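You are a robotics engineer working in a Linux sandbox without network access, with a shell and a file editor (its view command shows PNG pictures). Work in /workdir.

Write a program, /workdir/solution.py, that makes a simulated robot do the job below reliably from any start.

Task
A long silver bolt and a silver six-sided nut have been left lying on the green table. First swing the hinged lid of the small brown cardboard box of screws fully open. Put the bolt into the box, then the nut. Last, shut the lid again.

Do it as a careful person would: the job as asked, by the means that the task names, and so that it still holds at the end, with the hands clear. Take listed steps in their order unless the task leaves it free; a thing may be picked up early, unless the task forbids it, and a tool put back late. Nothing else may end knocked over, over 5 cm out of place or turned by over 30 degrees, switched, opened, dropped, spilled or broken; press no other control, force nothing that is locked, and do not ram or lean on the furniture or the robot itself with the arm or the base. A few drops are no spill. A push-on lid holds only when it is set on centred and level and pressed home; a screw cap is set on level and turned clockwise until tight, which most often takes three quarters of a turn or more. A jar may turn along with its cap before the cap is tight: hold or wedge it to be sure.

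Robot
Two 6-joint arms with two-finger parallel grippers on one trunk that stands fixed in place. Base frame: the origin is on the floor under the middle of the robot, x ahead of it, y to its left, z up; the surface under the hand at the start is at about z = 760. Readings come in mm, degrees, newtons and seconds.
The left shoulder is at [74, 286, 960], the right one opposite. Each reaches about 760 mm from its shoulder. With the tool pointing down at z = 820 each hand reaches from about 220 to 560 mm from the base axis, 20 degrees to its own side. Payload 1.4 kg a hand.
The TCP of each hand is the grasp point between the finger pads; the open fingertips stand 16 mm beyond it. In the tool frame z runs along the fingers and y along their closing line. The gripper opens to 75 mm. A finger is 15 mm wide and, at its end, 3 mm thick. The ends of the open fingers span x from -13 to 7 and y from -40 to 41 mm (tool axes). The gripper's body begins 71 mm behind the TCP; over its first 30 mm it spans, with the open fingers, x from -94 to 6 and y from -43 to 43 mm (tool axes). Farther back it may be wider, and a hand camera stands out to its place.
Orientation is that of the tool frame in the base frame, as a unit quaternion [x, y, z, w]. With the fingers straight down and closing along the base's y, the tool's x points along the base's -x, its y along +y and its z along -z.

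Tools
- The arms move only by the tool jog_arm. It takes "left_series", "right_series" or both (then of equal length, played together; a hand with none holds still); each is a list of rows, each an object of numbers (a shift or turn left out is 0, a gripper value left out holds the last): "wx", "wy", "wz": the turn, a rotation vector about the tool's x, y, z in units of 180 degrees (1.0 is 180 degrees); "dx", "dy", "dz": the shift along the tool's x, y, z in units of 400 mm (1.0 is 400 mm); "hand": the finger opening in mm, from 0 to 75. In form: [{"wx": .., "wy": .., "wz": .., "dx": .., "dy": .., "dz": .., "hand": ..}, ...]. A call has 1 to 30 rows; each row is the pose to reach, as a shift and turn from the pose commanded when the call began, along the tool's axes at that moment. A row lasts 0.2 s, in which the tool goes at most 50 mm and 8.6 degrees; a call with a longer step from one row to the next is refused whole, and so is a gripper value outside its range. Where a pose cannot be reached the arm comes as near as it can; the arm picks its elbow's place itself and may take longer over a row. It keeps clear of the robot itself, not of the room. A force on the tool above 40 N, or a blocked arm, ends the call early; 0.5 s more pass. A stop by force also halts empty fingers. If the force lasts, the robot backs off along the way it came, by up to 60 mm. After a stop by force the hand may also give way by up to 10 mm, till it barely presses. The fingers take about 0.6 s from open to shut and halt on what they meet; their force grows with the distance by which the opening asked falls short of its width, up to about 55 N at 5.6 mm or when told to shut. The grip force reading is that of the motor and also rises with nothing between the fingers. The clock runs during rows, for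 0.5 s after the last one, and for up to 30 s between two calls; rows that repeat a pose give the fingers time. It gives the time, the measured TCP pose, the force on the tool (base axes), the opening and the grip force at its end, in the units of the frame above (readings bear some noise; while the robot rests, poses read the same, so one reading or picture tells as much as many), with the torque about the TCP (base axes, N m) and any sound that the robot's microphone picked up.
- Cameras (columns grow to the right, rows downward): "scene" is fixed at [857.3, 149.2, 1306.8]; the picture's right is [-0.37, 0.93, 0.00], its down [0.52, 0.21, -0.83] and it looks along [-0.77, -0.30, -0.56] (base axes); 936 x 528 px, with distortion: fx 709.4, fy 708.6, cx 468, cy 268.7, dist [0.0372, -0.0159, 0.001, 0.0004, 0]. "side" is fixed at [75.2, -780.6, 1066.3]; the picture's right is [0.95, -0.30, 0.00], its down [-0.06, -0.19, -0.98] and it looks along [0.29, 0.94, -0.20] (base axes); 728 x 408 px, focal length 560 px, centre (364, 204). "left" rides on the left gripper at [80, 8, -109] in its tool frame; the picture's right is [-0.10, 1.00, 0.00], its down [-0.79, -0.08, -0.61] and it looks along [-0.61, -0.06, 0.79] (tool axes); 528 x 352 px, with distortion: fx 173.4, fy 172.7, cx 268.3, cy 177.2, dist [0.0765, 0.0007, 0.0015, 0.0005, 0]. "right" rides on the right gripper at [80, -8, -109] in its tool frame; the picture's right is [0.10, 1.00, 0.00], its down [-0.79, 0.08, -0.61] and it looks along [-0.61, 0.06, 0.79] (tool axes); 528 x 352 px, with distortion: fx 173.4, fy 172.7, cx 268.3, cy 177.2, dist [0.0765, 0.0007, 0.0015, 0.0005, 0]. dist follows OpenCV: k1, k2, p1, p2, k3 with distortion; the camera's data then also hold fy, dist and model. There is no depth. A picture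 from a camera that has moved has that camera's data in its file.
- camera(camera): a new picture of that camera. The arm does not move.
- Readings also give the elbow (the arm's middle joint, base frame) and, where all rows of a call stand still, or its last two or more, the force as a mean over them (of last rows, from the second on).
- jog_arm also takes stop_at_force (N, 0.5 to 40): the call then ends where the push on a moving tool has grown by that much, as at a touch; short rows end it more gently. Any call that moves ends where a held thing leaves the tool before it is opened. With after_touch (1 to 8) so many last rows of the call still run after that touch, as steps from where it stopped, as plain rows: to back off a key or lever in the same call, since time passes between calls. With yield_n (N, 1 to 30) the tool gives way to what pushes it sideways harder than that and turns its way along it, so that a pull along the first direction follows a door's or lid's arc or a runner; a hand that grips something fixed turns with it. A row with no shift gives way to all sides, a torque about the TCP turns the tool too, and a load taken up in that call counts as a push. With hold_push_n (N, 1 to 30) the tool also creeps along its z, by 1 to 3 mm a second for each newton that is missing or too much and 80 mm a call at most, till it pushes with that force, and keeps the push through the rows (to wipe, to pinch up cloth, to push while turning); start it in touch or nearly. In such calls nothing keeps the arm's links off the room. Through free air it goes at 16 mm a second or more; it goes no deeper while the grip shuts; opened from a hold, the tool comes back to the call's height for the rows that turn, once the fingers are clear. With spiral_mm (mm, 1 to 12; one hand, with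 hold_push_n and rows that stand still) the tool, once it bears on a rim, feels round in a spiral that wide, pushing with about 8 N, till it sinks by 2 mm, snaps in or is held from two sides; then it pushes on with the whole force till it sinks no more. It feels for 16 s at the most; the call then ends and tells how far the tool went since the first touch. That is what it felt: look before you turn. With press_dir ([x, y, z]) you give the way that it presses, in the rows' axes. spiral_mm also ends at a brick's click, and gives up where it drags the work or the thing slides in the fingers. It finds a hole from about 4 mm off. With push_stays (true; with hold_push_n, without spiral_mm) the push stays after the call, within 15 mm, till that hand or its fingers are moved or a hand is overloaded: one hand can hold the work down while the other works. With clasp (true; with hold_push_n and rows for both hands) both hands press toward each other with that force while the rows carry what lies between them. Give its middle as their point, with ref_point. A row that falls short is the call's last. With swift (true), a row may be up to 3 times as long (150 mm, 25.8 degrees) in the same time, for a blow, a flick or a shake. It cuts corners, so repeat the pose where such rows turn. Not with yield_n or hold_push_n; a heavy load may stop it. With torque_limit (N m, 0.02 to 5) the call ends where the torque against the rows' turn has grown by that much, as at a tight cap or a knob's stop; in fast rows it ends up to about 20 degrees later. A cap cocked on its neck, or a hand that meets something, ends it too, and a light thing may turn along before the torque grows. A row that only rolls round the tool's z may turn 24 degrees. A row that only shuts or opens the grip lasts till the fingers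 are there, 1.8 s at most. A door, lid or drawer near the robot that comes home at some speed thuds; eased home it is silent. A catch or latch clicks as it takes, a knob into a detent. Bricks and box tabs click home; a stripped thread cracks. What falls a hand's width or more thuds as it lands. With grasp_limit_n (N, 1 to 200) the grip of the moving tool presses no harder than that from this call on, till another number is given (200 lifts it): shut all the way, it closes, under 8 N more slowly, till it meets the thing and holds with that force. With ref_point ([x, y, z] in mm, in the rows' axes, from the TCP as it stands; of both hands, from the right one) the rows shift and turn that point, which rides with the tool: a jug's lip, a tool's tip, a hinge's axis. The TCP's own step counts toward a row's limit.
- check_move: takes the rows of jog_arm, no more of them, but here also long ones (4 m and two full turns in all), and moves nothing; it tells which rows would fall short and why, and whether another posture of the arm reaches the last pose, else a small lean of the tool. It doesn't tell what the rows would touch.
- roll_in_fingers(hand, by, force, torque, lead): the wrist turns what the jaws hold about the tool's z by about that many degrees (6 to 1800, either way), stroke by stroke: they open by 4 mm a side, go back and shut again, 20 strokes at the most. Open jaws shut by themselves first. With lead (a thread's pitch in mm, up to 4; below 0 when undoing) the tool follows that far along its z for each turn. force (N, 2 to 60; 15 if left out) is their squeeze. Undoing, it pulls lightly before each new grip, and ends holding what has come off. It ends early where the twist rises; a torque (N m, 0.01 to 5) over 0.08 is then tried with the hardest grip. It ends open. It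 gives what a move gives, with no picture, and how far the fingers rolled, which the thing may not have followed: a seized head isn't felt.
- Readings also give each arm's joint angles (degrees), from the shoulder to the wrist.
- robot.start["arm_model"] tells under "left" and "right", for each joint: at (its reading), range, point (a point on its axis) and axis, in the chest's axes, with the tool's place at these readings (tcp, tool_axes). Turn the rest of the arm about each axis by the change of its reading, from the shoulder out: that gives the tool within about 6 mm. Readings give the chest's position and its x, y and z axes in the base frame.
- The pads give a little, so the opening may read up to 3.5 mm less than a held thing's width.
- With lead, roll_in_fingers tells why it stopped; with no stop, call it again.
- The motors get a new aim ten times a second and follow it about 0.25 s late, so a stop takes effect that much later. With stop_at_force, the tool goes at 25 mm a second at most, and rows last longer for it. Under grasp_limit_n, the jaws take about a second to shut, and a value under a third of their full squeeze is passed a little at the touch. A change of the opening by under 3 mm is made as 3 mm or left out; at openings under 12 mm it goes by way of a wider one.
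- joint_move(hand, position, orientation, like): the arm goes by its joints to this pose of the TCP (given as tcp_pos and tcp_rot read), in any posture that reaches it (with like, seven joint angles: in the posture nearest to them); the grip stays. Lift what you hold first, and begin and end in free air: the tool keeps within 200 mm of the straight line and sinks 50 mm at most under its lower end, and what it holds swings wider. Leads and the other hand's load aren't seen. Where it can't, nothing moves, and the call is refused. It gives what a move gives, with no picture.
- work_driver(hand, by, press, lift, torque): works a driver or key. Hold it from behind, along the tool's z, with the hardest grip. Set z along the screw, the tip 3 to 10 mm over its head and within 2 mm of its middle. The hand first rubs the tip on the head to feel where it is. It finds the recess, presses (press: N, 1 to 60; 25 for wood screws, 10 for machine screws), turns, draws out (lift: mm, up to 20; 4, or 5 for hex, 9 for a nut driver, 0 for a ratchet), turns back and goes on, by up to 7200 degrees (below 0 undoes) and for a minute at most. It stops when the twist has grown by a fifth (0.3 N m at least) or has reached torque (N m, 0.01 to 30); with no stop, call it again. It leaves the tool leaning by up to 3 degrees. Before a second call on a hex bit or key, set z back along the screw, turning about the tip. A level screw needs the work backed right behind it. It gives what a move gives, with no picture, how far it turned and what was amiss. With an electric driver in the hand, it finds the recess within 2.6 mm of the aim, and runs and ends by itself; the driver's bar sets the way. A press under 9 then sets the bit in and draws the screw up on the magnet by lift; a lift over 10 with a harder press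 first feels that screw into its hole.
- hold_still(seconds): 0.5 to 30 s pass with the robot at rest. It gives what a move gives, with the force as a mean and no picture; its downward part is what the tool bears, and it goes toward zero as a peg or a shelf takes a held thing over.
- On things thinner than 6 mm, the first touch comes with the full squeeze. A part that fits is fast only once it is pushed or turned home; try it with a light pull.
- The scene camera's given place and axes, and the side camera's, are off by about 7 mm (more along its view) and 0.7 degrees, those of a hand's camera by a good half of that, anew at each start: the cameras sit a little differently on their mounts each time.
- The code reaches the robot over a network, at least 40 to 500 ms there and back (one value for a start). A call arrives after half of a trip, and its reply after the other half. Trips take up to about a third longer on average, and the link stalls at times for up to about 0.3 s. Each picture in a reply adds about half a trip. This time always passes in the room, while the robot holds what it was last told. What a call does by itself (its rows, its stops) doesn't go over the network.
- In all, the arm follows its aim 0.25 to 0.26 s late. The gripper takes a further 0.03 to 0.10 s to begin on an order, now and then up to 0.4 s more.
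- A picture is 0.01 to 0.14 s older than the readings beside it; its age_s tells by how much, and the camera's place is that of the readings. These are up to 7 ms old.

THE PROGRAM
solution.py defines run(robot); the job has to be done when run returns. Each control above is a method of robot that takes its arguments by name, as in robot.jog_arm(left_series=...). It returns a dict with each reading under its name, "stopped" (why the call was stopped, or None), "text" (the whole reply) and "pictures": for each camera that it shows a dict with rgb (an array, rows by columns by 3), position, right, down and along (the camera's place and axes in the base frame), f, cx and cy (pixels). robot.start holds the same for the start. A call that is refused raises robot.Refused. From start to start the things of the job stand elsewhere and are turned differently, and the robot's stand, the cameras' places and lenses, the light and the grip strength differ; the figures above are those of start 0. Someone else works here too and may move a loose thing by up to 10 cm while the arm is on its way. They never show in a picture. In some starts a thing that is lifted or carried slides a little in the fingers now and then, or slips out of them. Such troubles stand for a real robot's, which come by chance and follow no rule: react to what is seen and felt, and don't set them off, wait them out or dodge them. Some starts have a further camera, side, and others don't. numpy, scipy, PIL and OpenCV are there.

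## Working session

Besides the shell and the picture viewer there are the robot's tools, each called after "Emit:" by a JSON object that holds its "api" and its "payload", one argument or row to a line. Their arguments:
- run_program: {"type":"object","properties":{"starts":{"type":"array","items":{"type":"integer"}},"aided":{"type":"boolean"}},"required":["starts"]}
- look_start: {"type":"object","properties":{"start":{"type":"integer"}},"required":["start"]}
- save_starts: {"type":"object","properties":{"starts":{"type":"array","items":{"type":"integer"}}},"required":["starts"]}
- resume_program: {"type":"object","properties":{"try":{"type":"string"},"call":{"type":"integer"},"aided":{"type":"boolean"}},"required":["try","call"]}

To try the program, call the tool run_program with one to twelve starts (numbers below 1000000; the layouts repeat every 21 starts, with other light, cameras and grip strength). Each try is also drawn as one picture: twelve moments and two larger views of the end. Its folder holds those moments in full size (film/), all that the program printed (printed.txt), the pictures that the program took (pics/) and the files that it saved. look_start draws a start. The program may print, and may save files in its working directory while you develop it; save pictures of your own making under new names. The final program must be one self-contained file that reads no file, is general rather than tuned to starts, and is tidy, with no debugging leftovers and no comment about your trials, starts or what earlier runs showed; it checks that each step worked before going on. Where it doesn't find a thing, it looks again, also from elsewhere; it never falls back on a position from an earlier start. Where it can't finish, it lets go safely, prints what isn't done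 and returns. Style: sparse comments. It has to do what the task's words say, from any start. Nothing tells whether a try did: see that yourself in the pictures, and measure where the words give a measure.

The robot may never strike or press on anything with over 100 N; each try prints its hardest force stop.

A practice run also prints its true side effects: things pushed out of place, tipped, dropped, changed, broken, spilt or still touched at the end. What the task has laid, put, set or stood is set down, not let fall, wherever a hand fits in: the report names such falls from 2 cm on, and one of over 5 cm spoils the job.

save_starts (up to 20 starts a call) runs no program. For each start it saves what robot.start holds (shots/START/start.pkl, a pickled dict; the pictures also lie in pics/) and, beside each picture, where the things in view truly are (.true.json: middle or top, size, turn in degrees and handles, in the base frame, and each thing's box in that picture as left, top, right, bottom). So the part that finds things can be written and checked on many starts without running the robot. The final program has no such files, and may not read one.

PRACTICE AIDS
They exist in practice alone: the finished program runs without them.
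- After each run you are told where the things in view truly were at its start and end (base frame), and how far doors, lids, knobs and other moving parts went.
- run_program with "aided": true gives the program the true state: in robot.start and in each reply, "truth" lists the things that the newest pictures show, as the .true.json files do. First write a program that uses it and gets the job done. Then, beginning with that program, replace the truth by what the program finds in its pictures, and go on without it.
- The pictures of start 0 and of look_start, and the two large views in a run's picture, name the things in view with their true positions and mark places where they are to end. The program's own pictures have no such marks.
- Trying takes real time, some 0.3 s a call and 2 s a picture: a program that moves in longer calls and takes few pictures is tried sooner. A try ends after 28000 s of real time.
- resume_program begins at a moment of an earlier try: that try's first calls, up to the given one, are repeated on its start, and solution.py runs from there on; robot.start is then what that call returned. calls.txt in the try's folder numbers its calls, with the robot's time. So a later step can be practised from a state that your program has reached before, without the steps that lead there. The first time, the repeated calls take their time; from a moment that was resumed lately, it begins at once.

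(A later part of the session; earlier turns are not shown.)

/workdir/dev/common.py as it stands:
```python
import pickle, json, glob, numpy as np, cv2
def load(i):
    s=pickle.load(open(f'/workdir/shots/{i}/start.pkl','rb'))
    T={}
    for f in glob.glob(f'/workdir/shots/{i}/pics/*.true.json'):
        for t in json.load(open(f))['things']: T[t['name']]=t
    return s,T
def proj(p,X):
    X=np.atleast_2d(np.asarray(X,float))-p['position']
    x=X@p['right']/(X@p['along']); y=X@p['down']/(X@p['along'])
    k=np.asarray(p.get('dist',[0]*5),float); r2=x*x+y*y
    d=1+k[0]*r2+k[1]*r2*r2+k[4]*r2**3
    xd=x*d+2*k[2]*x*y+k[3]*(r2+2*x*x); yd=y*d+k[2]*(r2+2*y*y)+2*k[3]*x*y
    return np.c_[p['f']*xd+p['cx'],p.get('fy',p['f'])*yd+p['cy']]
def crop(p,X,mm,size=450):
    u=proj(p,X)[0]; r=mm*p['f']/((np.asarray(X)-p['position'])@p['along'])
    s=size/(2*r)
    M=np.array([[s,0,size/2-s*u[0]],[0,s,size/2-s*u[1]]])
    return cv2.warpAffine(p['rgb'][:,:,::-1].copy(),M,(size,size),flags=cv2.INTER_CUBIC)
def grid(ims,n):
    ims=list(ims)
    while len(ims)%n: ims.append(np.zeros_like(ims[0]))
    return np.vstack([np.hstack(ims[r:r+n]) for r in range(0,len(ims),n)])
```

Emit:
{"api": "run_program", "payload": {
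  "starts": [210,211,212,213,214,215,216,217,218,219,220,221],
  "aided": false
}}

```text
start 210: the program ran to its end; ended at 185 s after 102 calls; force stops 0; side effects: none; picture: runs/021_start210/film.png
truly, at the start (base frame, mm): screw box lid middle [429.0, -50.0, 811.0], turned to -0.0 degrees (shut 0.0, open 115.0); spare bolt middle [322.0, 33.0, 769.0], turned 78.0 degrees; spare nut middle [328.0, -259.0, 764.0], turned -26.0 degrees; gauge zero key middle [569.0, -250.0, 921.0], slid to -0.0 (shut 0.0, open 2.0); box of screws middle [430.0, -50.0, 785.0], turned -90.0 degrees; orange gauge lifter middle [588.0, -225.0, 828.0], slid to -0.0 (shut 0.0, open 20.0); small steel-top scale tare button middle [564.0, -130.0, 779.0], slid to -0.0 (shut 0.0, open 2.0); thickness gauge middle [625.0, -250.0, 855.0], turned -90.0 degrees; small steel-top scale middle [650.0, -75.0, 769.0], turned -90.0 degrees; tester power switch middle [687.0, -378.0, 801.0], turned to 22.0 degrees (shut -22.0, open 22.0)
truly, at the end (base frame, mm): screw box lid middle [429.0, -50.0, 811.0], turned to -0.0 degrees (shut 0.0, open 115.0); gauge zero key middle [569.0, -250.0, 921.0], slid to -0.0 (shut 0.0, open 2.0); orange gauge lifter middle [588.0, -225.0, 828.0], slid to -0.0 (shut 0.0, open 20.0); box of screws middle [430.0, -50.0, 785.0], turned -90.0 degrees; lot card middle [585.0, 410.0, 760.0], turned -97.0 degrees; thickness gauge middle [625.0, -250.0, 855.0], turned -90.0 degrees; small steel-top scale tare button middle [564.0, -130.0, 779.0], slid to -0.0 (shut 0.0, open 2.0); insulating tape strip middle [552.0, 515.0, 763.0], turned -90.0 degrees; tape liner plate middle [563.0, 538.0, 761.0], turned -90.0 degrees; insulating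 tape strip middle [552.0, 561.0, 763.0], turned -90.0 degrees; blue tester clamp middle [664.0, -461.0, 816.0], turned to 61.9 degrees (shut 0.0, open 62.0); tester power switch middle [687.0, -378.0, 801.0], turned to 22.0 degrees (shut -22.0, open 22.0); rubber stamp middle [665.0, 545.0, 799.0], turned -76.0 degrees; small steel-top scale middle [650.0, -75.0, 769.0], turned -90.0 degrees
truly, parts that move: screw box lid turns from 0 (shut) to 115 (open) degrees: -0 at the start, -0 to 116.3 on the way, -0 at the end; gauge zero key slides from 0 (shut) to 2 (open) mm: -0 at the start, -0 to -0 on the way, -0 at the end; orange gauge lifter slides from 0 (shut) to 20 (open) mm: -0 at the start, -0 to -0 on the way, -0 at the end; small steel-top scale tare button slides from 0 (shut) to 2 (open) mm: -0 at the start, -0 to -0 on the way, -0 at the end; tester power switch turns from -22 (shut) to 22 (open) degrees: 22 at the start, 22 to 22 on the way, 22 at the end; blue tester clamp turns from 0 (shut) to 62 (open) degrees: 61.9 at the start, 61.9 to 61.9 on the way, 61.9 at the end
Done: the bolt and the nut are in the box, and its lid is shut.

start 211: the program ran to its end; ended at 270 s after 147 calls; force stops 0; side effects: none; picture: runs/021_start211/film.png
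truly, at the start (base frame, mm): screw box lid middle [429.0, 50.0, 811.0], turned to -0.0 degrees (shut 0.0, open 115.0); spare bolt middle [479.0, 240.0, 769.0], turned 57.0 degrees; box of screws top [430.0, 50.0, 761.0], turned -90.0 degrees; spare nut middle [349.0, -95.0, 764.0], turned -154.0 degrees; box of screws middle [430.0, 50.0, 785.0], turned -90.0 degrees; gauge zero key middle [569.0, -150.0, 921.0], slid to -0.0 (shut 0.0, open 2.0); orange gauge lifter middle [588.0, -125.0, 828.0], slid to -0.0 (shut 0.0, open 20.0); small steel-top scale tare button middle [564.0, -30.0, 779.0], slid to -0.0 (shut 0.0, open 2.0); thickness gauge middle [625.0, -150.0, 855.0], turned -90.0 degrees; small steel-top scale middle [650.0, 25.0, 769.0], turned -90.0 degrees; cell tray middle [705.0, 275.0, 766.0], turned -90.0 degrees
truly, at the end (base frame, mm): screw box lid middle [429.0, 50.0, 811.0], turned to -0.0 degrees (shut 0.0, open 115.0); box of screws top [430.0, 50.0, 761.0], turned -90.0 degrees; gauge zero key middle [569.0, -150.0, 921.0], slid to -0.0 (shut 0.0, open 2.0); box of screws middle [430.0, 50.0, 785.0], turned -90.0 degrees; orange gauge lifter middle [588.0, -125.0, 828.0], slid to -0.0 (shut 0.0, open 20.0); blue tester clamp middle [664.0, -361.0, 816.0], turned to 61.9 degrees (shut 0.0, open 62.0); thickness gauge middle [625.0, -150.0, 855.0], turned -90.0 degrees; lot card middle [585.0, 510.0, 760.0], turned -97.0 degrees; small steel-top scale tare button middle [564.0, -30.0, 779.0], slid to -0.0 (shut 0.0, open 2.0); insulating tape strip middle [552.0, 615.0, 763.0], turned -90.0 degrees; cell tray middle [705.0, 275.0, 766.0], turned -90.0 degrees
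truly, parts that move: screw box lid turns from 0 (shut) to 115 (open) degrees: -0 at the start, -0 to 117.8 on the way, -0 at the end; gauge zero key slides from 0 (shut) to 2 (open) mm: -0 at the start, -0 to -0 on the way, -0 at the end; orange gauge lifter slides from 0 (shut) to 20 (open) mm: -0 at the start, -0 to -0 on the way, -0 at the end; small steel-top scale tare button slides from 0 (shut) to 2 (open) mm: -0 at the start, -0 to -0 on the way, -0 at the end; blue tester clamp turns from 0 (shut) to 62 (open) degrees: 61.9 at the start, 61.9 to 61.9 on the way, 61.9 at the end; cell tabs turns from 0 (shut) to 20 (open) degrees: -0 at the start, -0 to -0 on the way, -0 at the end; top pedestal drawer slides from 0 (shut) to 455 (open) mm: 0 at the start, 0 to 0 on the way, 0 at the end; tester power switch turns from -22 (shut) to 22 (open) degrees: 22 at the start, 22 to 22 on the way, 22 at the end
Done: the bolt and the nut are in the box, and its lid is shut.

start 212: the program ran to its end; ended at 208 s after 106 calls; force stops 0; side effects: none; picture: runs/021_start212/film.png
truly, at the start (base frame, mm): screw box lid middle [479.0, 50.0, 811.0], turned to -0.0 degrees (shut 0.0, open 115.0); spare bolt middle [388.0, 259.0, 769.0], turned -40.0 degrees; box of screws top [480.0, 50.0, 761.0], turned -90.0 degrees; spare nut middle [427.0, -144.0, 764.0], turned 170.0 degrees; box of screws middle [480.0, 50.0, 785.0], turned -90.0 degrees; small steel-top scale tare button middle [614.0, -30.0, 779.0], slid to -0.0 (shut 0.0, open 2.0); orange gauge lifter middle [638.0, -125.0, 828.0], slid to -0.0 (shut 0.0, open 20.0)
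truly, at the end (base frame, mm): screw box lid middle [479.0, 50.0, 811.0], turned to -0.0 degrees (shut 0.0, open 115.0); box of screws top [480.0, 50.0, 761.0], turned -90.0 degrees; box of screws middle [480.0, 50.0, 785.0], turned -90.0 degrees; orange gauge lifter middle [638.0, -125.0, 828.0], slid to -0.0 (shut 0.0, open 20.0); battery cell middle [326.0, -728.0, 862.0], turned -89.0 degrees; thickness gauge middle [675.0, -150.0, 855.0], turned -90.0 degrees; lot card middle [635.0, 510.0, 760.0], turned -97.0 degrees; blue tester clamp middle [714.0, -361.0, 816.0], turned to 61.9 degrees (shut 0.0, open 62.0); battery cell middle [425.0, -725.0, 862.0], turned -88.0 degrees
truly, parts that move: screw box lid turns from 0 (shut) to 115 (open) degrees: -0 at the start, -0 to 115.2 on the way, -0 at the end; small steel-top scale tare button slides from 0 (shut) to 2 (open) mm: -0 at the start, -0 to -0 on the way, -0 at the end; orange gauge lifter slides from 0 (shut) to 20 (open) mm: -0 at the start, -0 to -0 on the way, -0 at the end; blue tester clamp turns from 0 (shut) to 62 (open) degrees: 61.9 at the start, 61.9 to 61.9 on the way, 61.9 at the end; tester power switch turns from -22 (shut) to 22 (open) degrees: 22 at the start, 22 to 22 on the way, 22 at the end; top pedestal drawer slides from 0 (shut) to 455 (open) mm: 0 at the start, 0 to 0 on the way, 0 at the end; gauge zero key slides from 0 (shut) to 2 (open) mm: -0 at the start, -0 to -0 on the way, -0 at the end
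Done: the bolt and the nut are in the box, and its lid is shut.

start 213: the program ran to its end; ended at 191 s after 99 calls; force stops 0; side effects: none; picture: runs/021_start213/film.png
truly, at the start (base frame, mm): screw box lid middle [429.0, -50.0, 811.0], turned to -0.0 degrees (shut 0.0, open 115.0); spare bolt middle [382.0, 127.0, 769.0], turned 163.0 degrees; spare nut middle [438.0, -221.0, 764.0], turned 167.0 degrees; box of screws middle [430.0, -50.0, 785.0], turned -90.0 degrees; gauge zero key middle [569.0, -250.0, 921.0], slid to -0.0 (shut 0.0, open 2.0); orange gauge lifter middle [588.0, -225.0, 828.0], slid to -0.0 (shut 0.0, open 20.0); small steel-top scale tare button middle [564.0, -130.0, 779.0], slid to -0.0 (shut 0.0, open 2.0); thickness gauge middle [625.0, -250.0, 855.0], turned -90.0 degrees; small steel-top scale middle [650.0, -75.0, 769.0], turned -90.0 degrees
truly, at the end (base frame, mm): screw box lid middle [429.0, -50.0, 811.0], turned to -0.0 degrees (shut 0.0, open 115.0); gauge zero key middle [569.0, -250.0, 921.0], slid to -0.0 (shut 0.0, open 2.0); orange gauge lifter middle [588.0, -225.0, 828.0], slid to -0.0 (shut 0.0, open 20.0); box of screws middle [430.0, -50.0, 785.0], turned -90.0 degrees; lot card middle [585.0, 410.0, 760.0], turned -97.0 degrees; thickness gauge middle [625.0, -250.0, 855.0], turned -90.0 degrees; small steel-top scale tare button middle [564.0, -130.0, 779.0], slid to -0.0 (shut 0.0, open 2.0); insulating tape strip middle [552.0, 515.0, 763.0], turned -90.0 degrees; tape liner plate middle [563.0, 538.0, 761.0], turned -90.0 degrees; insulating tape strip middle [552.0, 561.0, 763.0], turned -90.0 degrees; blue tester clamp middle [664.0, -461.0, 816.0], turned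 to 61.9 degrees (shut 0.0, open 62.0)
truly, parts that move: screw box lid turns from 0 (shut) to 115 (open) degrees: -0 at the start, -0 to 116.1 on the way, -0 at the end; gauge zero key slides from 0 (shut) to 2 (open) mm: -0 at the start, -0 to -0 on the way, -0 at the end; orange gauge lifter slides from 0 (shut) to 20 (open) mm: -0 at the start, -0 to -0 on the way, -0 at the end; small steel-top scale tare button slides from 0 (shut) to 2 (open) mm: -0 at the start, -0 to -0 on the way, -0 at the end; blue tester clamp turns from 0 (shut) to 62 (open) degrees: 61.9 at the start, 61.9 to 61.9 on the way, 61.9 at the end; top pedestal drawer slides from 0 (shut) to 455 (open) mm: 0 at the start, 0 to 0 on the way, 0 at the end
Done: the bolt and the nut are in the box, and its lid is shut.

start 214: the program ran to its end; ended at 173 s after 108 calls; force stops 0; side effects: none; picture: runs/021_start214/film.png
truly, at the start (base frame, mm): screw box lid middle [429.0, 0.0, 811.0], turned to -0.0 degrees (shut 0.0, open 115.0); spare bolt middle [350.0, 129.0, 769.0], turned -12.0 degrees; box of screws top [430.0, 0.0, 761.0], turned -90.0 degrees; spare nut middle [426.0, -118.0, 764.0], turned 21.0 degrees; box of screws middle [430.0, 0.0, 785.0], turned -90.0 degrees; gauge zero key middle [569.0, -200.0, 921.0], slid to -0.0 (shut 0.0, open 2.0); orange gauge lifter middle [588.0, -175.0, 828.0], slid to -0.0 (shut 0.0, open 20.0); small steel-top scale tare button middle [564.0, -80.0, 779.0], slid to -0.0 (shut 0.0, open 2.0); thickness gauge middle [625.0, -200.0, 855.0], turned -90.0 degrees
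truly, at the end (base frame, mm): screw box lid middle [430.0, 0.0, 811.0], turned to -0.0 degrees (shut 0.0, open 115.0); box of screws top [431.0, 0.0, 761.0], turned -90.0 degrees; gauge zero key middle [569.0, -200.0, 921.0], slid to -0.0 (shut 0.0, open 2.0); orange gauge lifter middle [588.0, -175.0, 828.0], slid to -0.0 (shut 0.0, open 20.0); thickness gauge middle [625.0, -200.0, 855.0], turned -90.0 degrees; lot card middle [585.0, 460.0, 760.0], turned -97.0 degrees; box of screws middle [431.0, 0.0, 785.0], turned -90.0 degrees; blue tester clamp middle [664.0, -411.0, 816.0], turned to 61.9 degrees (shut 0.0, open 62.0); small steel-top scale tare button middle [564.0, -80.0, 779.0], slid to -0.0 (shut 0.0, open 2.0); insulating tape strip middle [552.0, 565.0, 763.0], turned -90.0 degrees; tape liner plate middle [563.0, 588.0, 761.0], turned -90.0 degrees; insulating tape strip middle [552.0, 611.0, 763.0], turned -90.0 degrees; cell tray middle [705.0, 225.0, 766.0], turned -90.0 degrees
truly, parts that move: screw box lid turns from 0 (shut) to 115 (open) degrees: -0 at the start, -0 to 115.1 on the way, -0 at the end; gauge zero key slides from 0 (shut) to 2 (open) mm: -0 at the start, -0 to -0 on the way, -0 at the end; orange gauge lifter slides from 0 (shut) to 20 (open) mm: -0 at the start, -0 to -0 on the way, -0 at the end; small steel-top scale tare button slides from 0 (shut) to 2 (open) mm: -0 at the start, -0 to -0 on the way, -0 at the end; blue tester clamp turns from 0 (shut) to 62 (open) degrees: 61.9 at the start, 61.9 to 61.9 on the way, 61.9 at the end
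Done: the bolt and the nut are in the box, and its lid is shut.

start 215: the program ran to its end; ended at 181 s after 110 calls; force stops 0; side effects: none; picture: runs/021_start215/film.png
truly, at the start (base frame, mm): screw box lid middle [429.0, 50.0, 811.0], turned to -0.0 degrees (shut 0.0, open 115.0); spare bolt middle [405.0, 154.0, 769.0], turned -53.0 degrees; spare nut middle [330.0, -108.0, 764.0], turned -55.0 degrees; box of screws middle [430.0, 50.0, 785.0], turned -90.0 degrees; gauge zero key middle [569.0, -150.0, 921.0], slid to -0.0 (shut 0.0, open 2.0); orange gauge lifter middle [588.0, -125.0, 828.0], slid to -0.0 (shut 0.0, open 20.0); small steel-top scale tare button middle [564.0, -30.0, 779.0], slid to -0.0 (shut 0.0, open 2.0); thickness gauge middle [625.0, -150.0, 855.0], turned -90.0 degrees
truly, at the end (base frame, mm): screw box lid middle [429.0, 50.0, 811.0], turned to -0.0 degrees (shut 0.0, open 115.0); gauge zero key middle [569.0, -150.0, 921.0], slid to -0.0 (shut 0.0, open 2.0); box of screws middle [430.0, 50.0, 785.0], turned -90.0 degrees; orange gauge lifter middle [588.0, -125.0, 828.0], slid to -0.0 (shut 0.0, open 20.0); blue tester clamp middle [664.0, -361.0, 816.0], turned to 61.9 degrees (shut 0.0, open 62.0); thickness gauge middle [625.0, -150.0, 855.0], turned -90.0 degrees; lot card middle [585.0, 510.0, 760.0], turned -97.0 degrees; tester power switch middle [687.0, -278.0, 801.0], turned to 22.0 degrees (shut -22.0, open 22.0); small steel-top scale tare button middle [564.0, -30.0, 779.0], slid to -0.0 (shut 0.0, open 2.0); insulating tape strip middle [552.0, 615.0, 763.0], turned -90.0 degrees; battery cell middle [276.0, -728.0, 862.0], turned -89.0 degrees; battery cell middle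 [375.0, -725.0, 862.0], turned -88.0 degrees
truly, parts that move: screw box lid turns from 0 (shut) to 115 (open) degrees: -0 at the start, -0 to 115.9 on the way, -0 at the end; gauge zero key slides from 0 (shut) to 2 (open) mm: -0 at the start, -0 to -0 on the way, -0 at the end; orange gauge lifter slides from 0 (shut) to 20 (open) mm: -0 at the start, -0 to -0 on the way, -0 at the end; small steel-top scale tare button slides from 0 (shut) to 2 (open) mm: -0 at the start, -0 to -0 on the way, -0 at the end; blue tester clamp turns from 0 (shut) to 62 (open) degrees: 61.9 at the start, 61.9 to 61.9 on the way, 61.9 at the end; tester power switch turns from -22 (shut) to 22 (open) degrees: 22 at the start, 22 to 22 on the way, 22 at the end
Done: the bolt and the nut are in the box, and its lid is shut.

start 216: the program ran to its end; ended at 223 s after 130 calls; force stops 0; side effects: none; picture: runs/021_start216/film.png
truly, at the start (base frame, mm): screw box lid middle [429.0, 0.0, 811.0], turned to -0.0 degrees (shut 0.0, open 115.0); spare bolt middle [511.0, 43.0, 769.0], turned -77.0 degrees; spare nut middle [467.0, -284.0, 764.0], turned -41.0 degrees; gauge zero key middle [569.0, -200.0, 921.0], slid to -0.0 (shut 0.0, open 2.0); box of screws middle [430.0, 0.0, 785.0], turned -90.0 degrees; orange gauge lifter middle [588.0, -175.0, 828.0], slid to -0.0 (shut 0.0, open 20.0); small steel-top scale tare button middle [564.0, -80.0, 779.0], slid to -0.0 (shut 0.0, open 2.0); insulating tape strip middle [552.0, 565.0, 763.0], turned -90.0 degrees; lot card middle [585.0, 460.0, 760.0], turned -97.0 degrees; thickness gauge middle [625.0, -200.0, 855.0], turned -90.0 degrees; tape liner plate middle [563.0, 588.0, 761.0],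 turned -90.0 degrees; insulating tape strip middle [552.0, 611.0, 763.0], turned -90.0 degrees
truly, at the end (base frame, mm): screw box lid middle [429.0, 0.0, 811.0], turned to -0.0 degrees (shut 0.0, open 115.0); gauge zero key middle [569.0, -200.0, 921.0], slid to -0.0 (shut 0.0, open 2.0); orange gauge lifter middle [588.0, -175.0, 828.0], slid to -0.0 (shut 0.0, open 20.0); lot card middle [585.0, 460.0, 760.0], turned -97.0 degrees; thickness gauge middle [625.0, -200.0, 855.0], turned -90.0 degrees; box of screws middle [430.0, 0.0, 785.0], turned -90.0 degrees; blue tester clamp middle [664.0, -411.0, 816.0], turned to 61.9 degrees (shut 0.0, open 62.0); small steel-top scale tare button middle [564.0, -80.0, 779.0], slid to -0.0 (shut 0.0, open 2.0); insulating tape strip middle [552.0, 565.0, 763.0], turned -90.0 degrees; tester power switch middle [687.0, -328.0, 801.0], turned to 22.0 degrees (shut -22.0, open 22.0); tape liner plate middle [563.0, 588.0, 761.0], turned -90.0 degrees; insulating tape strip middle [552.0, 611.0, 763.0], turned -90.0 degrees; cell tray middle [705.0, 225.0, 766.0], turned -90.0 degrees
truly, parts that move: screw box lid turns from 0 (shut) to 115 (open) degrees: -0 at the start, -0 to 115 on the way, -0 at the end; gauge zero key slides from 0 (shut) to 2 (open) mm: -0 at the start, -0 to -0 on the way, -0 at the end; orange gauge lifter slides from 0 (shut) to 20 (open) mm: -0 at the start, -0 to -0 on the way, -0 at the end; small steel-top scale tare button slides from 0 (shut) to 2 (open) mm: -0 at the start, -0 to -0 on the way, -0 at the end; blue tester clamp turns from 0 (shut) to 62 (open) degrees: 61.9 at the start, 61.9 to 61.9 on the way, 61.9 at the end; tester power switch turns from -22 (shut) to 22 (open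) degrees: 22 at the start, 22 to 22 on the way, 22 at the end; cell tabs turns from 0 (shut) to 20 (open) degrees: -0 at the start, -0 to -0 on the way, -0 at the end; cell tabs turns from 0 (shut) to 20 (open) degrees: -0 at the start, -0 to -0 on the way, -0 at the end
Done: the bolt and the nut are in the box, and its lid is shut.

start 217: the program ran to its end; ended at 192 s after 99 calls; force stops 0; side effects: none; picture: runs/021_start217/film.png
truly, at the start (base frame, mm): screw box lid middle [429.0, -50.0, 811.0], turned to -0.0 degrees (shut 0.0, open 115.0); spare bolt middle [322.0, 43.0, 769.0], turned 61.0 degrees; spare nut middle [318.0, -245.0, 764.0], turned -174.0 degrees; box of screws middle [430.0, -50.0, 785.0], turned -90.0 degrees; gauge zero key middle [569.0, -250.0, 921.0], slid to -0.0 (shut 0.0, open 2.0); orange gauge lifter middle [588.0, -225.0, 828.0], slid to -0.0 (shut 0.0, open 20.0); small steel-top scale tare button middle [564.0, -130.0, 779.0], slid to -0.0 (shut 0.0, open 2.0); thickness gauge middle [625.0, -250.0, 855.0], turned -90.0 degrees; small steel-top scale middle [650.0, -75.0, 769.0], turned -90.0 degrees
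truly, at the end (base frame, mm): screw box lid middle [429.0, -50.0, 811.0], turned to -0.0 degrees (shut 0.0, open 115.0); gauge zero key middle [569.0, -250.0, 921.0], slid to -0.0 (shut 0.0, open 2.0); orange gauge lifter middle [588.0, -225.0, 828.0], slid to -0.0 (shut 0.0, open 20.0); box of screws middle [430.0, -50.0, 785.0], turned -90.0 degrees; lot card middle [585.0, 410.0, 760.0], turned -97.0 degrees; thickness gauge middle [625.0, -250.0, 855.0], turned -90.0 degrees; small steel-top scale tare button middle [564.0, -130.0, 779.0], slid to -0.0 (shut 0.0, open 2.0); insulating tape strip middle [552.0, 515.0, 763.0], turned -90.0 degrees; tape liner plate middle [563.0, 538.0, 761.0], turned -90.0 degrees; insulating tape strip middle [552.0, 561.0, 763.0], turned -90.0 degrees; blue tester clamp middle [664.0, -461.0, 816.0], turned to 61.9 degrees (shut 0.0, open 62.0); tester power switch middle [687.0, -378.0, 801.0], turned to 22.0 degrees (shut -22.0, open 22.0)
truly, parts that move: screw box lid turns from 0 (shut) to 115 (open) degrees: -0 at the start, -0 to 116.1 on the way, -0 at the end; gauge zero key slides from 0 (shut) to 2 (open) mm: -0 at the start, -0 to -0 on the way, -0 at the end; orange gauge lifter slides from 0 (shut) to 20 (open) mm: -0 at the start, -0 to -0 on the way, -0 at the end; small steel-top scale tare button slides from 0 (shut) to 2 (open) mm: -0 at the start, -0 to -0 on the way, -0 at the end; blue tester clamp turns from 0 (shut) to 62 (open) degrees: 61.9 at the start, 61.9 to 61.9 on the way, 61.9 at the end; tester power switch turns from -22 (shut) to 22 (open) degrees: 22 at the start, 22 to 22 on the way, 22 at the end
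Done: the bolt and the nut are in the box, and its lid is shut.

start 218: the program ran to its end; ended at 189 s after 112 calls; force stops 0; side effects: none; picture: runs/021_start218/film.png
truly, at the start (base frame, mm): screw box lid middle [429.0, 50.0, 811.0], turned to -0.0 degrees (shut 0.0, open 115.0); spare bolt middle [495.0, 170.0, 769.0], turned 61.0 degrees; box of screws top [430.0, 50.0, 761.0], turned -90.0 degrees; spare nut middle [318.0, 3.0, 764.0], turned 146.0 degrees; box of screws middle [430.0, 50.0, 785.0], turned -90.0 degrees; gauge zero key middle [569.0, -150.0, 921.0], slid to -0.0 (shut 0.0, open 2.0); orange gauge lifter middle [588.0, -125.0, 828.0], slid to -0.0 (shut 0.0, open 20.0); small steel-top scale tare button middle [564.0, -30.0, 779.0], slid to -0.0 (shut 0.0, open 2.0); thickness gauge middle [625.0, -150.0, 855.0], turned -90.0 degrees
truly, at the end (base frame, mm): screw box lid middle [429.0, 50.0, 811.0], turned to -0.0 degrees (shut 0.0, open 115.0); box of screws top [430.0, 50.0, 761.0], turned -90.0 degrees; gauge zero key middle [569.0, -150.0, 921.0], slid to -0.0 (shut 0.0, open 2.0); orange gauge lifter middle [588.0, -125.0, 828.0], slid to -0.0 (shut 0.0, open 20.0); box of screws middle [430.0, 50.0, 785.0], turned -90.0 degrees; blue tester clamp middle [664.0, -361.0, 816.0], turned to 61.9 degrees (shut 0.0, open 62.0); thickness gauge middle [625.0, -150.0, 855.0], turned -90.0 degrees; lot card middle [585.0, 510.0, 760.0], turned -97.0 degrees; small steel-top scale tare button middle [564.0, -30.0, 779.0], slid to -0.0 (shut 0.0, open 2.0); insulating tape strip middle [552.0, 615.0, 763.0], turned -90.0 degrees; cell tray middle [705.0, 275.0, 766.0], turned -90.0 degrees
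truly, parts that move: screw box lid turns from 0 (shut) to 115 (open) degrees: -0 at the start, -0 to 116.6 on the way, -0 at the end; gauge zero key slides from 0 (shut) to 2 (open) mm: -0 at the start, -0 to -0 on the way, -0 at the end; orange gauge lifter slides from 0 (shut) to 20 (open) mm: -0 at the start, -0 to -0 on the way, -0 at the end; small steel-top scale tare button slides from 0 (shut) to 2 (open) mm: -0 at the start, -0 to -0 on the way, -0 at the end; blue tester clamp turns from 0 (shut) to 62 (open) degrees: 61.9 at the start, 61.9 to 61.9 on the way, 61.9 at the end
Done: the bolt and the nut are in the box, and its lid is shut.

start 219: the program ran to its end; ended at 207 s after 122 calls; force stops 0; side effects: none; picture: runs/021_start219/film.png
truly, at the start (base frame, mm): screw box lid middle [429.0, 0.0, 811.0], turned to -0.0 degrees (shut 0.0, open 115.0); spare bolt middle [467.0, 89.0, 769.0], turned -159.0 degrees; box of screws top [430.0, 0.0, 761.0], turned -90.0 degrees; spare nut middle [404.0, -161.0, 764.0], turned -101.0 degrees; gauge zero key middle [569.0, -200.0, 921.0], slid to -0.0 (shut 0.0, open 2.0); box of screws middle [430.0, 0.0, 785.0], turned -90.0 degrees; orange gauge lifter middle [588.0, -175.0, 828.0], slid to -0.0 (shut 0.0, open 20.0); small steel-top scale tare button middle [564.0, -80.0, 779.0], slid to -0.0 (shut 0.0, open 2.0); thickness gauge middle [625.0, -200.0, 855.0], turned -90.0 degrees; small steel-top scale middle [650.0, -25.0, 769.0], turned -90.0 degrees
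truly, at the end (base frame, mm): screw box lid middle [429.0, 0.0, 811.0], turned to -0.0 degrees (shut 0.0, open 115.0); box of screws top [430.0, 0.0, 761.0], turned -90.0 degrees; gauge zero key middle [569.0, -200.0, 921.0], slid to -0.0 (shut 0.0, open 2.0); orange gauge lifter middle [588.0, -175.0, 828.0], slid to -0.0 (shut 0.0, open 20.0); thickness gauge middle [625.0, -200.0, 855.0], turned -90.0 degrees; lot card middle [585.0, 460.0, 760.0], turned -97.0 degrees; blue tester clamp middle [664.0, -411.0, 816.0], turned to 61.9 degrees (shut 0.0, open 62.0); box of screws middle [430.0, 0.0, 785.0], turned -90.0 degrees; small steel-top scale tare button middle [564.0, -80.0, 779.0], slid to -0.0 (shut 0.0, open 2.0); insulating tape strip middle [552.0, 565.0, 763.0], turned -90.0 degrees; tester power switch middle [687.0, -328.0, 801.0], turned to 22.0 degrees (shut -22.0, open 22.0); tape liner plate middle [563.0, 588.0, 761.0], turned -90.0 degrees; insulating tape strip middle [552.0, 611.0, 763.0], turned -90.0 degrees; cell tray middle [705.0, 225.0, 766.0], turned -90.0 degrees
truly, parts that move: screw box lid turns from 0 (shut) to 115 (open) degrees: -0 at the start, -0 to 115 on the way, -0 at the end; gauge zero key slides from 0 (shut) to 2 (open) mm: -0 at the start, -0 to -0 on the way, -0 at the end; orange gauge lifter slides from 0 (shut) to 20 (open) mm: -0 at the start, -0 to -0 on the way, -0 at the end; small steel-top scale tare button slides from 0 (shut) to 2 (open) mm: -0 at the start, -0 to -0 on the way, -0 at the end; blue tester clamp turns from 0 (shut) to 62 (open) degrees: 61.9 at the start, 61.9 to 61.9 on the way, 61.9 at the end; tester power switch turns from -22 (shut) to 22 (open) degrees: 22 at the start, 22 to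 22 on the way, 22 at the end
Done: the bolt and the nut are in the box, and its lid is shut.

start 220: the program ran to its end; ended at 180 s after 104 calls; force stops 0; side effects: none; picture: runs/021_start220/film.png
truly, at the start (base frame, mm): screw box lid middle [429.0, 0.0, 811.0], turned to -0.0 degrees (shut 0.0, open 115.0); spare bolt middle [340.0, 130.0, 769.0], turned 171.0 degrees; spare nut middle [385.0, -242.0, 764.0], turned 25.0 degrees; gauge zero key middle [569.0, -200.0, 921.0], slid to -0.0 (shut 0.0, open 2.0); box of screws middle [430.0, 0.0, 785.0], turned -90.0 degrees; orange gauge lifter middle [588.0, -175.0, 828.0], slid to -0.0 (shut 0.0, open 20.0); small steel-top scale tare button middle [564.0, -80.0, 779.0], slid to -0.0 (shut 0.0, open 2.0); thickness gauge middle [625.0, -200.0, 855.0], turned -90.0 degrees; small steel-top scale middle [650.0, -25.0, 769.0], turned -90.0 degrees
truly, at the end (base frame, mm): screw box lid middle [429.0, 0.0, 811.0], turned to -0.0 degrees (shut 0.0, open 115.0); gauge zero key middle [569.0, -200.0, 921.0], slid to -0.0 (shut 0.0, open 2.0); orange gauge lifter middle [588.0, -175.0, 828.0], slid to -0.0 (shut 0.0, open 20.0); lot card middle [585.0, 460.0, 760.0], turned -97.0 degrees; thickness gauge middle [625.0, -200.0, 855.0], turned -90.0 degrees; box of screws middle [430.0, 0.0, 785.0], turned -90.0 degrees; small steel-top scale tare button middle [564.0, -80.0, 779.0], slid to -0.0 (shut 0.0, open 2.0); blue tester clamp middle [664.0, -411.0, 816.0], turned to 61.9 degrees (shut 0.0, open 62.0); insulating tape strip middle [552.0, 565.0, 763.0], turned -90.0 degrees; tape liner plate middle [563.0, 588.0, 761.0], turned -90.0 degrees; insulating tape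 strip middle [552.0, 611.0, 763.0], turned -90.0 degrees
truly, parts that move: screw box lid turns from 0 (shut) to 115 (open) degrees: -0 at the start, -0 to 114.7 on the way, -0 at the end; gauge zero key slides from 0 (shut) to 2 (open) mm: -0 at the start, -0 to -0 on the way, -0 at the end; orange gauge lifter slides from 0 (shut) to 20 (open) mm: -0 at the start, -0 to -0 on the way, -0 at the end; small steel-top scale tare button slides from 0 (shut) to 2 (open) mm: -0 at the start, -0 to -0 on the way, -0 at the end; blue tester clamp turns from 0 (shut) to 62 (open) degrees: 61.9 at the start, 61.9 to 61.9 on the way, 61.9 at the end; tester power switch turns from -22 (shut) to 22 (open) degrees: 22 at the start, 22 to 22 on the way, 22 at the end; top pedestal drawer slides from 0 (shut) to 455 (open) mm: 0 at the start, 0 to 0 on the way, 0 at the end
Done: the bolt and the nut are in the box, and its lid is shut.

start 221: the program ran to its end; ended at 360 s after 193 calls; force stops 2, the hardest at 41 N; side effects: none; picture: runs/021_start221/film.png
truly, at the start (base frame, mm): screw box lid middle [479.0, 0.0, 811.0], turned to -0.0 degrees (shut 0.0, open 115.0); spare bolt middle [492.0, 219.0, 769.0], turned 41.0 degrees; box of screws top [480.0, 0.0, 761.0], turned -90.0 degrees; spare nut middle [553.0, -113.0, 764.0], turned -91.0 degrees; box of screws middle [480.0, 0.0, 785.0], turned -90.0 degrees; gauge zero key middle [619.0, -200.0, 921.0], slid to -0.0 (shut 0.0, open 2.0); orange gauge lifter middle [638.0, -175.0, 828.0], slid to -0.0 (shut 0.0, open 20.0); small steel-top scale tare button middle [614.0, -80.0, 779.0], slid to -0.0 (shut 0.0, open 2.0); thickness gauge middle [675.0, -200.0, 855.0], turned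 -90.0 degrees
truly, at the end (base frame, mm): screw box lid middle [480.0, 0.0, 811.0], turned to -0.0 degrees (shut 0.0, open 115.0); box of screws top [481.0, 0.0, 761.0], turned -90.0 degrees; gauge zero key middle [619.0, -200.0, 921.0], slid to -0.0 (shut 0.0, open 2.0); orange gauge lifter middle [638.0, -175.0, 828.0], slid to -0.0 (shut 0.0, open 20.0); box of screws middle [481.0, 0.0, 785.0], turned -90.0 degrees; lot card middle [635.0, 460.0, 760.0], turned -97.0 degrees; thickness gauge middle [675.0, -200.0, 855.0], turned -90.0 degrees; insulating tape strip middle [602.0, 565.0, 763.0], turned -90.0 degrees; small steel-top scale tare button middle [614.0, -80.0, 779.0], slid to -0.0 (shut 0.0, open 2.0); blue tester clamp middle [714.0, -411.0, 816.0], turned to 61.9 degrees (shut 0.0, open 62.0)
truly, parts that move: screw box lid turns from 0 (shut) to 115 (open) degrees: -0 at the start, -0 to 116.5 on the way, -0 at the end; gauge zero key slides from 0 (shut) to 2 (open) mm: -0 at the start, -0 to -0 on the way, -0 at the end; orange gauge lifter slides from 0 (shut) to 20 (open) mm: -0 at the start, -0 to -0 on the way, -0 at the end; small steel-top scale tare button slides from 0 (shut) to 2 (open) mm: -0 at the start, -0 to -0 on the way, -0 at the end; blue tester clamp turns from 0 (shut) to 62 (open) degrees: 61.9 at the start, 61.9 to 61.9 on the way, 61.9 at the end; tester power switch turns from -22 (shut) to 22 (open) degrees: 22 at the start, 22 to 22 on the way, 22 at the end; line breaker turns from -22 (shut) to 22 (open) degrees: 22 at the start, 22 to 22 on the way, 22 at the end
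Done: the bolt and the nut are in the box, and its lid is shut.
```

```bash
cd /workdir; ls runs/021_start221 runs/021_start221/film; ls runs/021_start221/pics | tr '\n' ' '; echo; grep -n -i "stop" runs/021_start221/calls.txt | head; head -20 runs/021_start221/calls.txt
```

```text
runs/021_start221:
calls.txt
film
film.png
pics
printed.txt
solution.py

runs/021_start221/film:
00_0s.png
01_26s.png
02_60s.png
03_89s.png
04_118s.png
05_149s.png
06_168s.png
07_199s.png
08_234s.png
09_288s.png
10_326s.png
11_360s.png
000_left.json 000_left.png 000_right.json 000_right.png 000_scene.json 000_scene.png 000_side.json 000_side.png 004_scene.json 004_scene.png 005_side.json 005_side.png 006_right.json 006_right.png 007_left.json 007_left.png 010_right.json 010_right.png 011_scene.json 011_scene.png 012_side.json 012_side.png 013_left.json 013_left.png 016_scene.json 016_scene.png 017_side.json 017_side.png 018_right.json 018_right.png 019_left.json 019_left.png 022_left.json 022_left.png 024_left.json 024_left.png 029_right.json 029_right.png 030_scene.json 030_scene.png 031_side.json 031_side.png 032_left.json 032_left.png 035_right.json 035_right.png 036_scene.json 036_scene.png 037_side.json 037_side.png 038_left.json 038_left.png 043_right.json 043_right.png 049_right.json 049_right.png 051_right.json 051_right.png 058_right.json 058_right.png 064_right.json 064_right.png 082_scene.json 082_scene.png 083_side.json 083_side.png 084_right.json 084_right.png 085_left.json 085_left.png 088_left.json 088_left.png 089_scene.json 089_scene.png 090_side.json 090_side.png 091_right.json 091_right.png 097_left.json 097_left.png 098_scene.json 098_scene.png 101_left.json 101_left.png 102_scene.json 102_scene.png 104_left.json 104_left.png 105_scene.json 105_scene.png 107_left.json 107_left.png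 108_scene.json 108_scene.png 111_scene.json 111_scene.png 112_side.json 112_side.png 113_right.json 113_right.png 114_left.json 114_left.png 117_left.json 117_left.png 118_scene.json 118_scene.png 119_side.json 119_side.png 120_right.json 120_right.png 122_left.json 122_left.png 123_scene.json 123_scene.png 124_side.json 124_side.png 125_right.json 125_right.png 127_left.json 127_left.png 129_left.json 129_left.png 132_left.json 132_left.png 139_left.json 139_left.png 140_scene.json 140_scene.png 150_left.json 150_left.png 152_scene.json 152_scene.png 153_side.json 153_side.png 154_right.json 154_right.png 155_left.json 155_left.png 158_right.json 158_right.png 159_scene.json 159_scene.png 164_right.json 164_right.png 169_right.json 169_right.png 171_right.json 171_right.png 178_right.json 178_right.png 184_right.json 184_right.png 190_right.json 190_right.png 191_scene.json 191_scene.png 198_right.json 198_right.png 201_scene.json 201_scene.png 202_side.json 202_side.png 203_right.json 203_right.png 204_left.json 204_left.png 206_left.json 206_left.png 207_scene.json 207_scene.png 216_scene.json 216_scene.png 217_side.json 217_side.png 218_right.json 218_right.png 219_left.json 219_left.png 
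1 4.0 s jog_arm
2 6.4 s jog_arm
3 6.7 s camera
4 7.2 s camera
5 7.6 s camera
6 8.1 s camera
7 25.1 s jog_arm
8 25.4 s camera
9 25.9 s camera
10 26.6 s camera
11 27.1 s camera
12 38.9 s jog_arm
13 39.1 s camera
14 39.6 s camera
15 40.0 s camera
16 40.4 s camera
17 47.9 s jog_arm
18 48.2 s camera
19 50.7 s jog_arm
20 51.0 s camera
```

View /workdir/runs/021_start221/film.png

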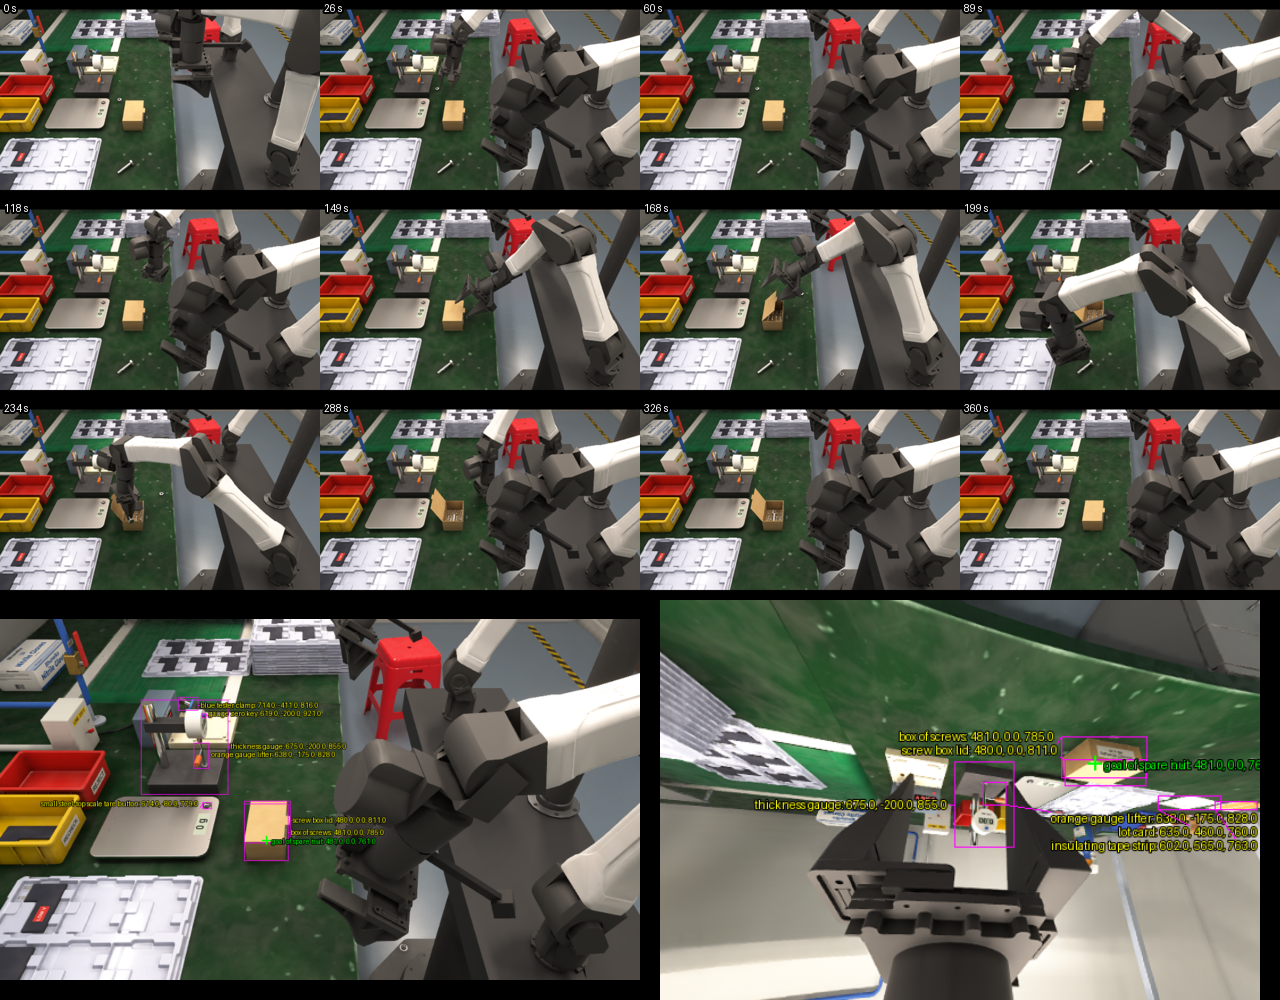

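```bash
cd /workdir; sed -n 17,80p runs/021_start221/calls.txt | tr '\n' ';'; echo; cat runs/021_start221/printed.txt; cat dev/pics.py; tail -12 dev/dbg.py
cat > /tmp/inbox.py <<'E'
import sys,glob,json,os,numpy as np,cv2
# the last hand picture taken from straight over the open box, for each try
tiles=[]
for d in sys.argv[1:]:
    best=None
    js=sorted(glob.glob(d+'/pics/*_left.json')+glob.glob(d+'/pics/*_right.json'))
    cands=[]
    for j in js:
        m=json.load(open(j)); cands.append((j,m))
    # peer pictures: a hand picture not followed at once by a scene picture, camera high over the table
    names=sorted(os.path.basename(p) for p in glob.glob(d+'/pics/*.png'))
    nums={int(n.split('_')[0]):n for n in names}
    for j,m in cands:
        k=int(os.path.basename(j).split('_')[0])
        if k+1 not in nums and k-1 not in nums and m['position'][2]>930: best=j
    im=cv2.imread(best.replace('.json','.png'))
    im=cv2.resize(im[40:260,130:410],None,fx=1.5,fy=1.5,interpolation=cv2.INTER_CUBIC)
    cv2.putText(im,d[-3:]+' '+os.path.basename(best)[:-5],(3,16),0,0.55,(0,255,255),2)
    tiles.append(im)
while len(tiles)%4: tiles.append(tiles[0]*0)
cv2.imwrite('/tmp/a.png',np.vstack([np.hstack(tiles[i:i+4]) for i in range(0,len(tiles),4)]))
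E
python /tmp/inbox.py runs/021_start2*
```

```text
17 47.9 s jog_arm;18 48.2 s camera;19 50.7 s jog_arm;20 51.0 s camera;21 60.0 s jog_arm;22 65.0 s jog_arm;23 65.3 s camera;24 65.8 s camera;25 66.5 s camera;26 67.0 s camera;27 75.8 s jog_arm;28 76.1 s camera;29 76.5 s camera;30 77.3 s camera;31 77.7 s camera;32 84.2 s jog_arm;33 85.2 s jog_arm;34 86.3 s jog_arm;35 86.7 s camera;36 88.4 s jog_arm;37 89.4 s jog_arm;38 90.4 s jog_arm;39 91.4 s jog_arm;40 91.7 s camera;41 93.3 s jog_arm;42 93.6 s camera;43 94.9 s jog_arm;44 95.9 s jog_arm;45 96.8 s jog_arm;46 97.8 s jog_arm;47 99.2 s jog_arm;48 99.5 s camera;49 100.8 s jog_arm;50 102.0 s jog_arm;51 103.3 s jog_arm;52 105.3 s jog_arm;53 105.6 s camera;54 107.5 s jog_arm;55 109.0 s jog_arm;56 111.0 s jog_arm;57 117.9 s jog_arm;58 118.9 s jog_arm;59 119.8 s jog_arm;60 120.8 s jog_arm;61 121.8 s jog_arm;62 122.8 s jog_arm;63 125.6 s jog_arm;64 127.2 s jog_arm;65 129.6 s jog_arm;66 133.2 s jog_arm;67 133.6 s camera;68 134.0 s camera;69 134.4 s camera;70 134.8 s camera;71 149.2 s jog_arm;72 149.4 s camera;73 149.8 s camera;74 150.6 s camera;75 151.1 s camera;76 158.9 s jog_arm;77 159.9 s jog_arm;78 160.8 s jog_arm;79 161.9 s jog_arm;80 162.1 s camera;
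Done: the bolt and the nut are in the box, and its lid is shut.
import sys,pickle,cv2,numpy as np
from common import grid
ims=[]
for a in sys.argv[1:]:
    if '_' in a: L=pickle.load(open(f'/workdir/runs/{a}/log.pkl','rb'))[1:]; run=a; continue
    e=[e for e in L if e['tag']==int(a)][0]; im=cv2.resize(e['pic']['rgb'][:,:,::-1],(528,352),interpolation=cv2.INTER_AREA)
    cv2.putText(im,run+' '+a+' '+e['name'],(5,20),0,.6,(0,255,255),1); ims.append(im)
cv2.imwrite('/tmp/a.png',grid(ims,3 if len(ims)>4 else 2))
    LOG.append(dict(tag=STATE['calls'], name=name, pic=picture, x=B.x.copy(), P=B.P.copy(), index=dict(B.index), q={k: a.q for k, a in self.arms.items()}, w={k: a.opening for k, a in self.arms.items()}, truth=dict(STATE['truth'])))
    return v
Job.view = view
_run = run
def run(robot):
    try: _run(Spy(robot))
    finally: note('END worst screw', STATE.get('worst'), [(n[6:], t['centre'], t['yaw'], t['tilt']) for n, t in STATE['truth'].items() if 'spare' in n]); pickle.dump([robot.start] + LOG, open('log.pkl', 'wb')); pickle.dump(CALLS, open('calls.pkl', 'wb'))
_run2 = run
def run(robot):
    if int(robot.start['left_tcp_pos'][0] * 10) % 2: robot.start['pictures'].pop('side', None)
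    note('CAMERAS', list(robot.start['pictures']))
    _run2(robot)
```

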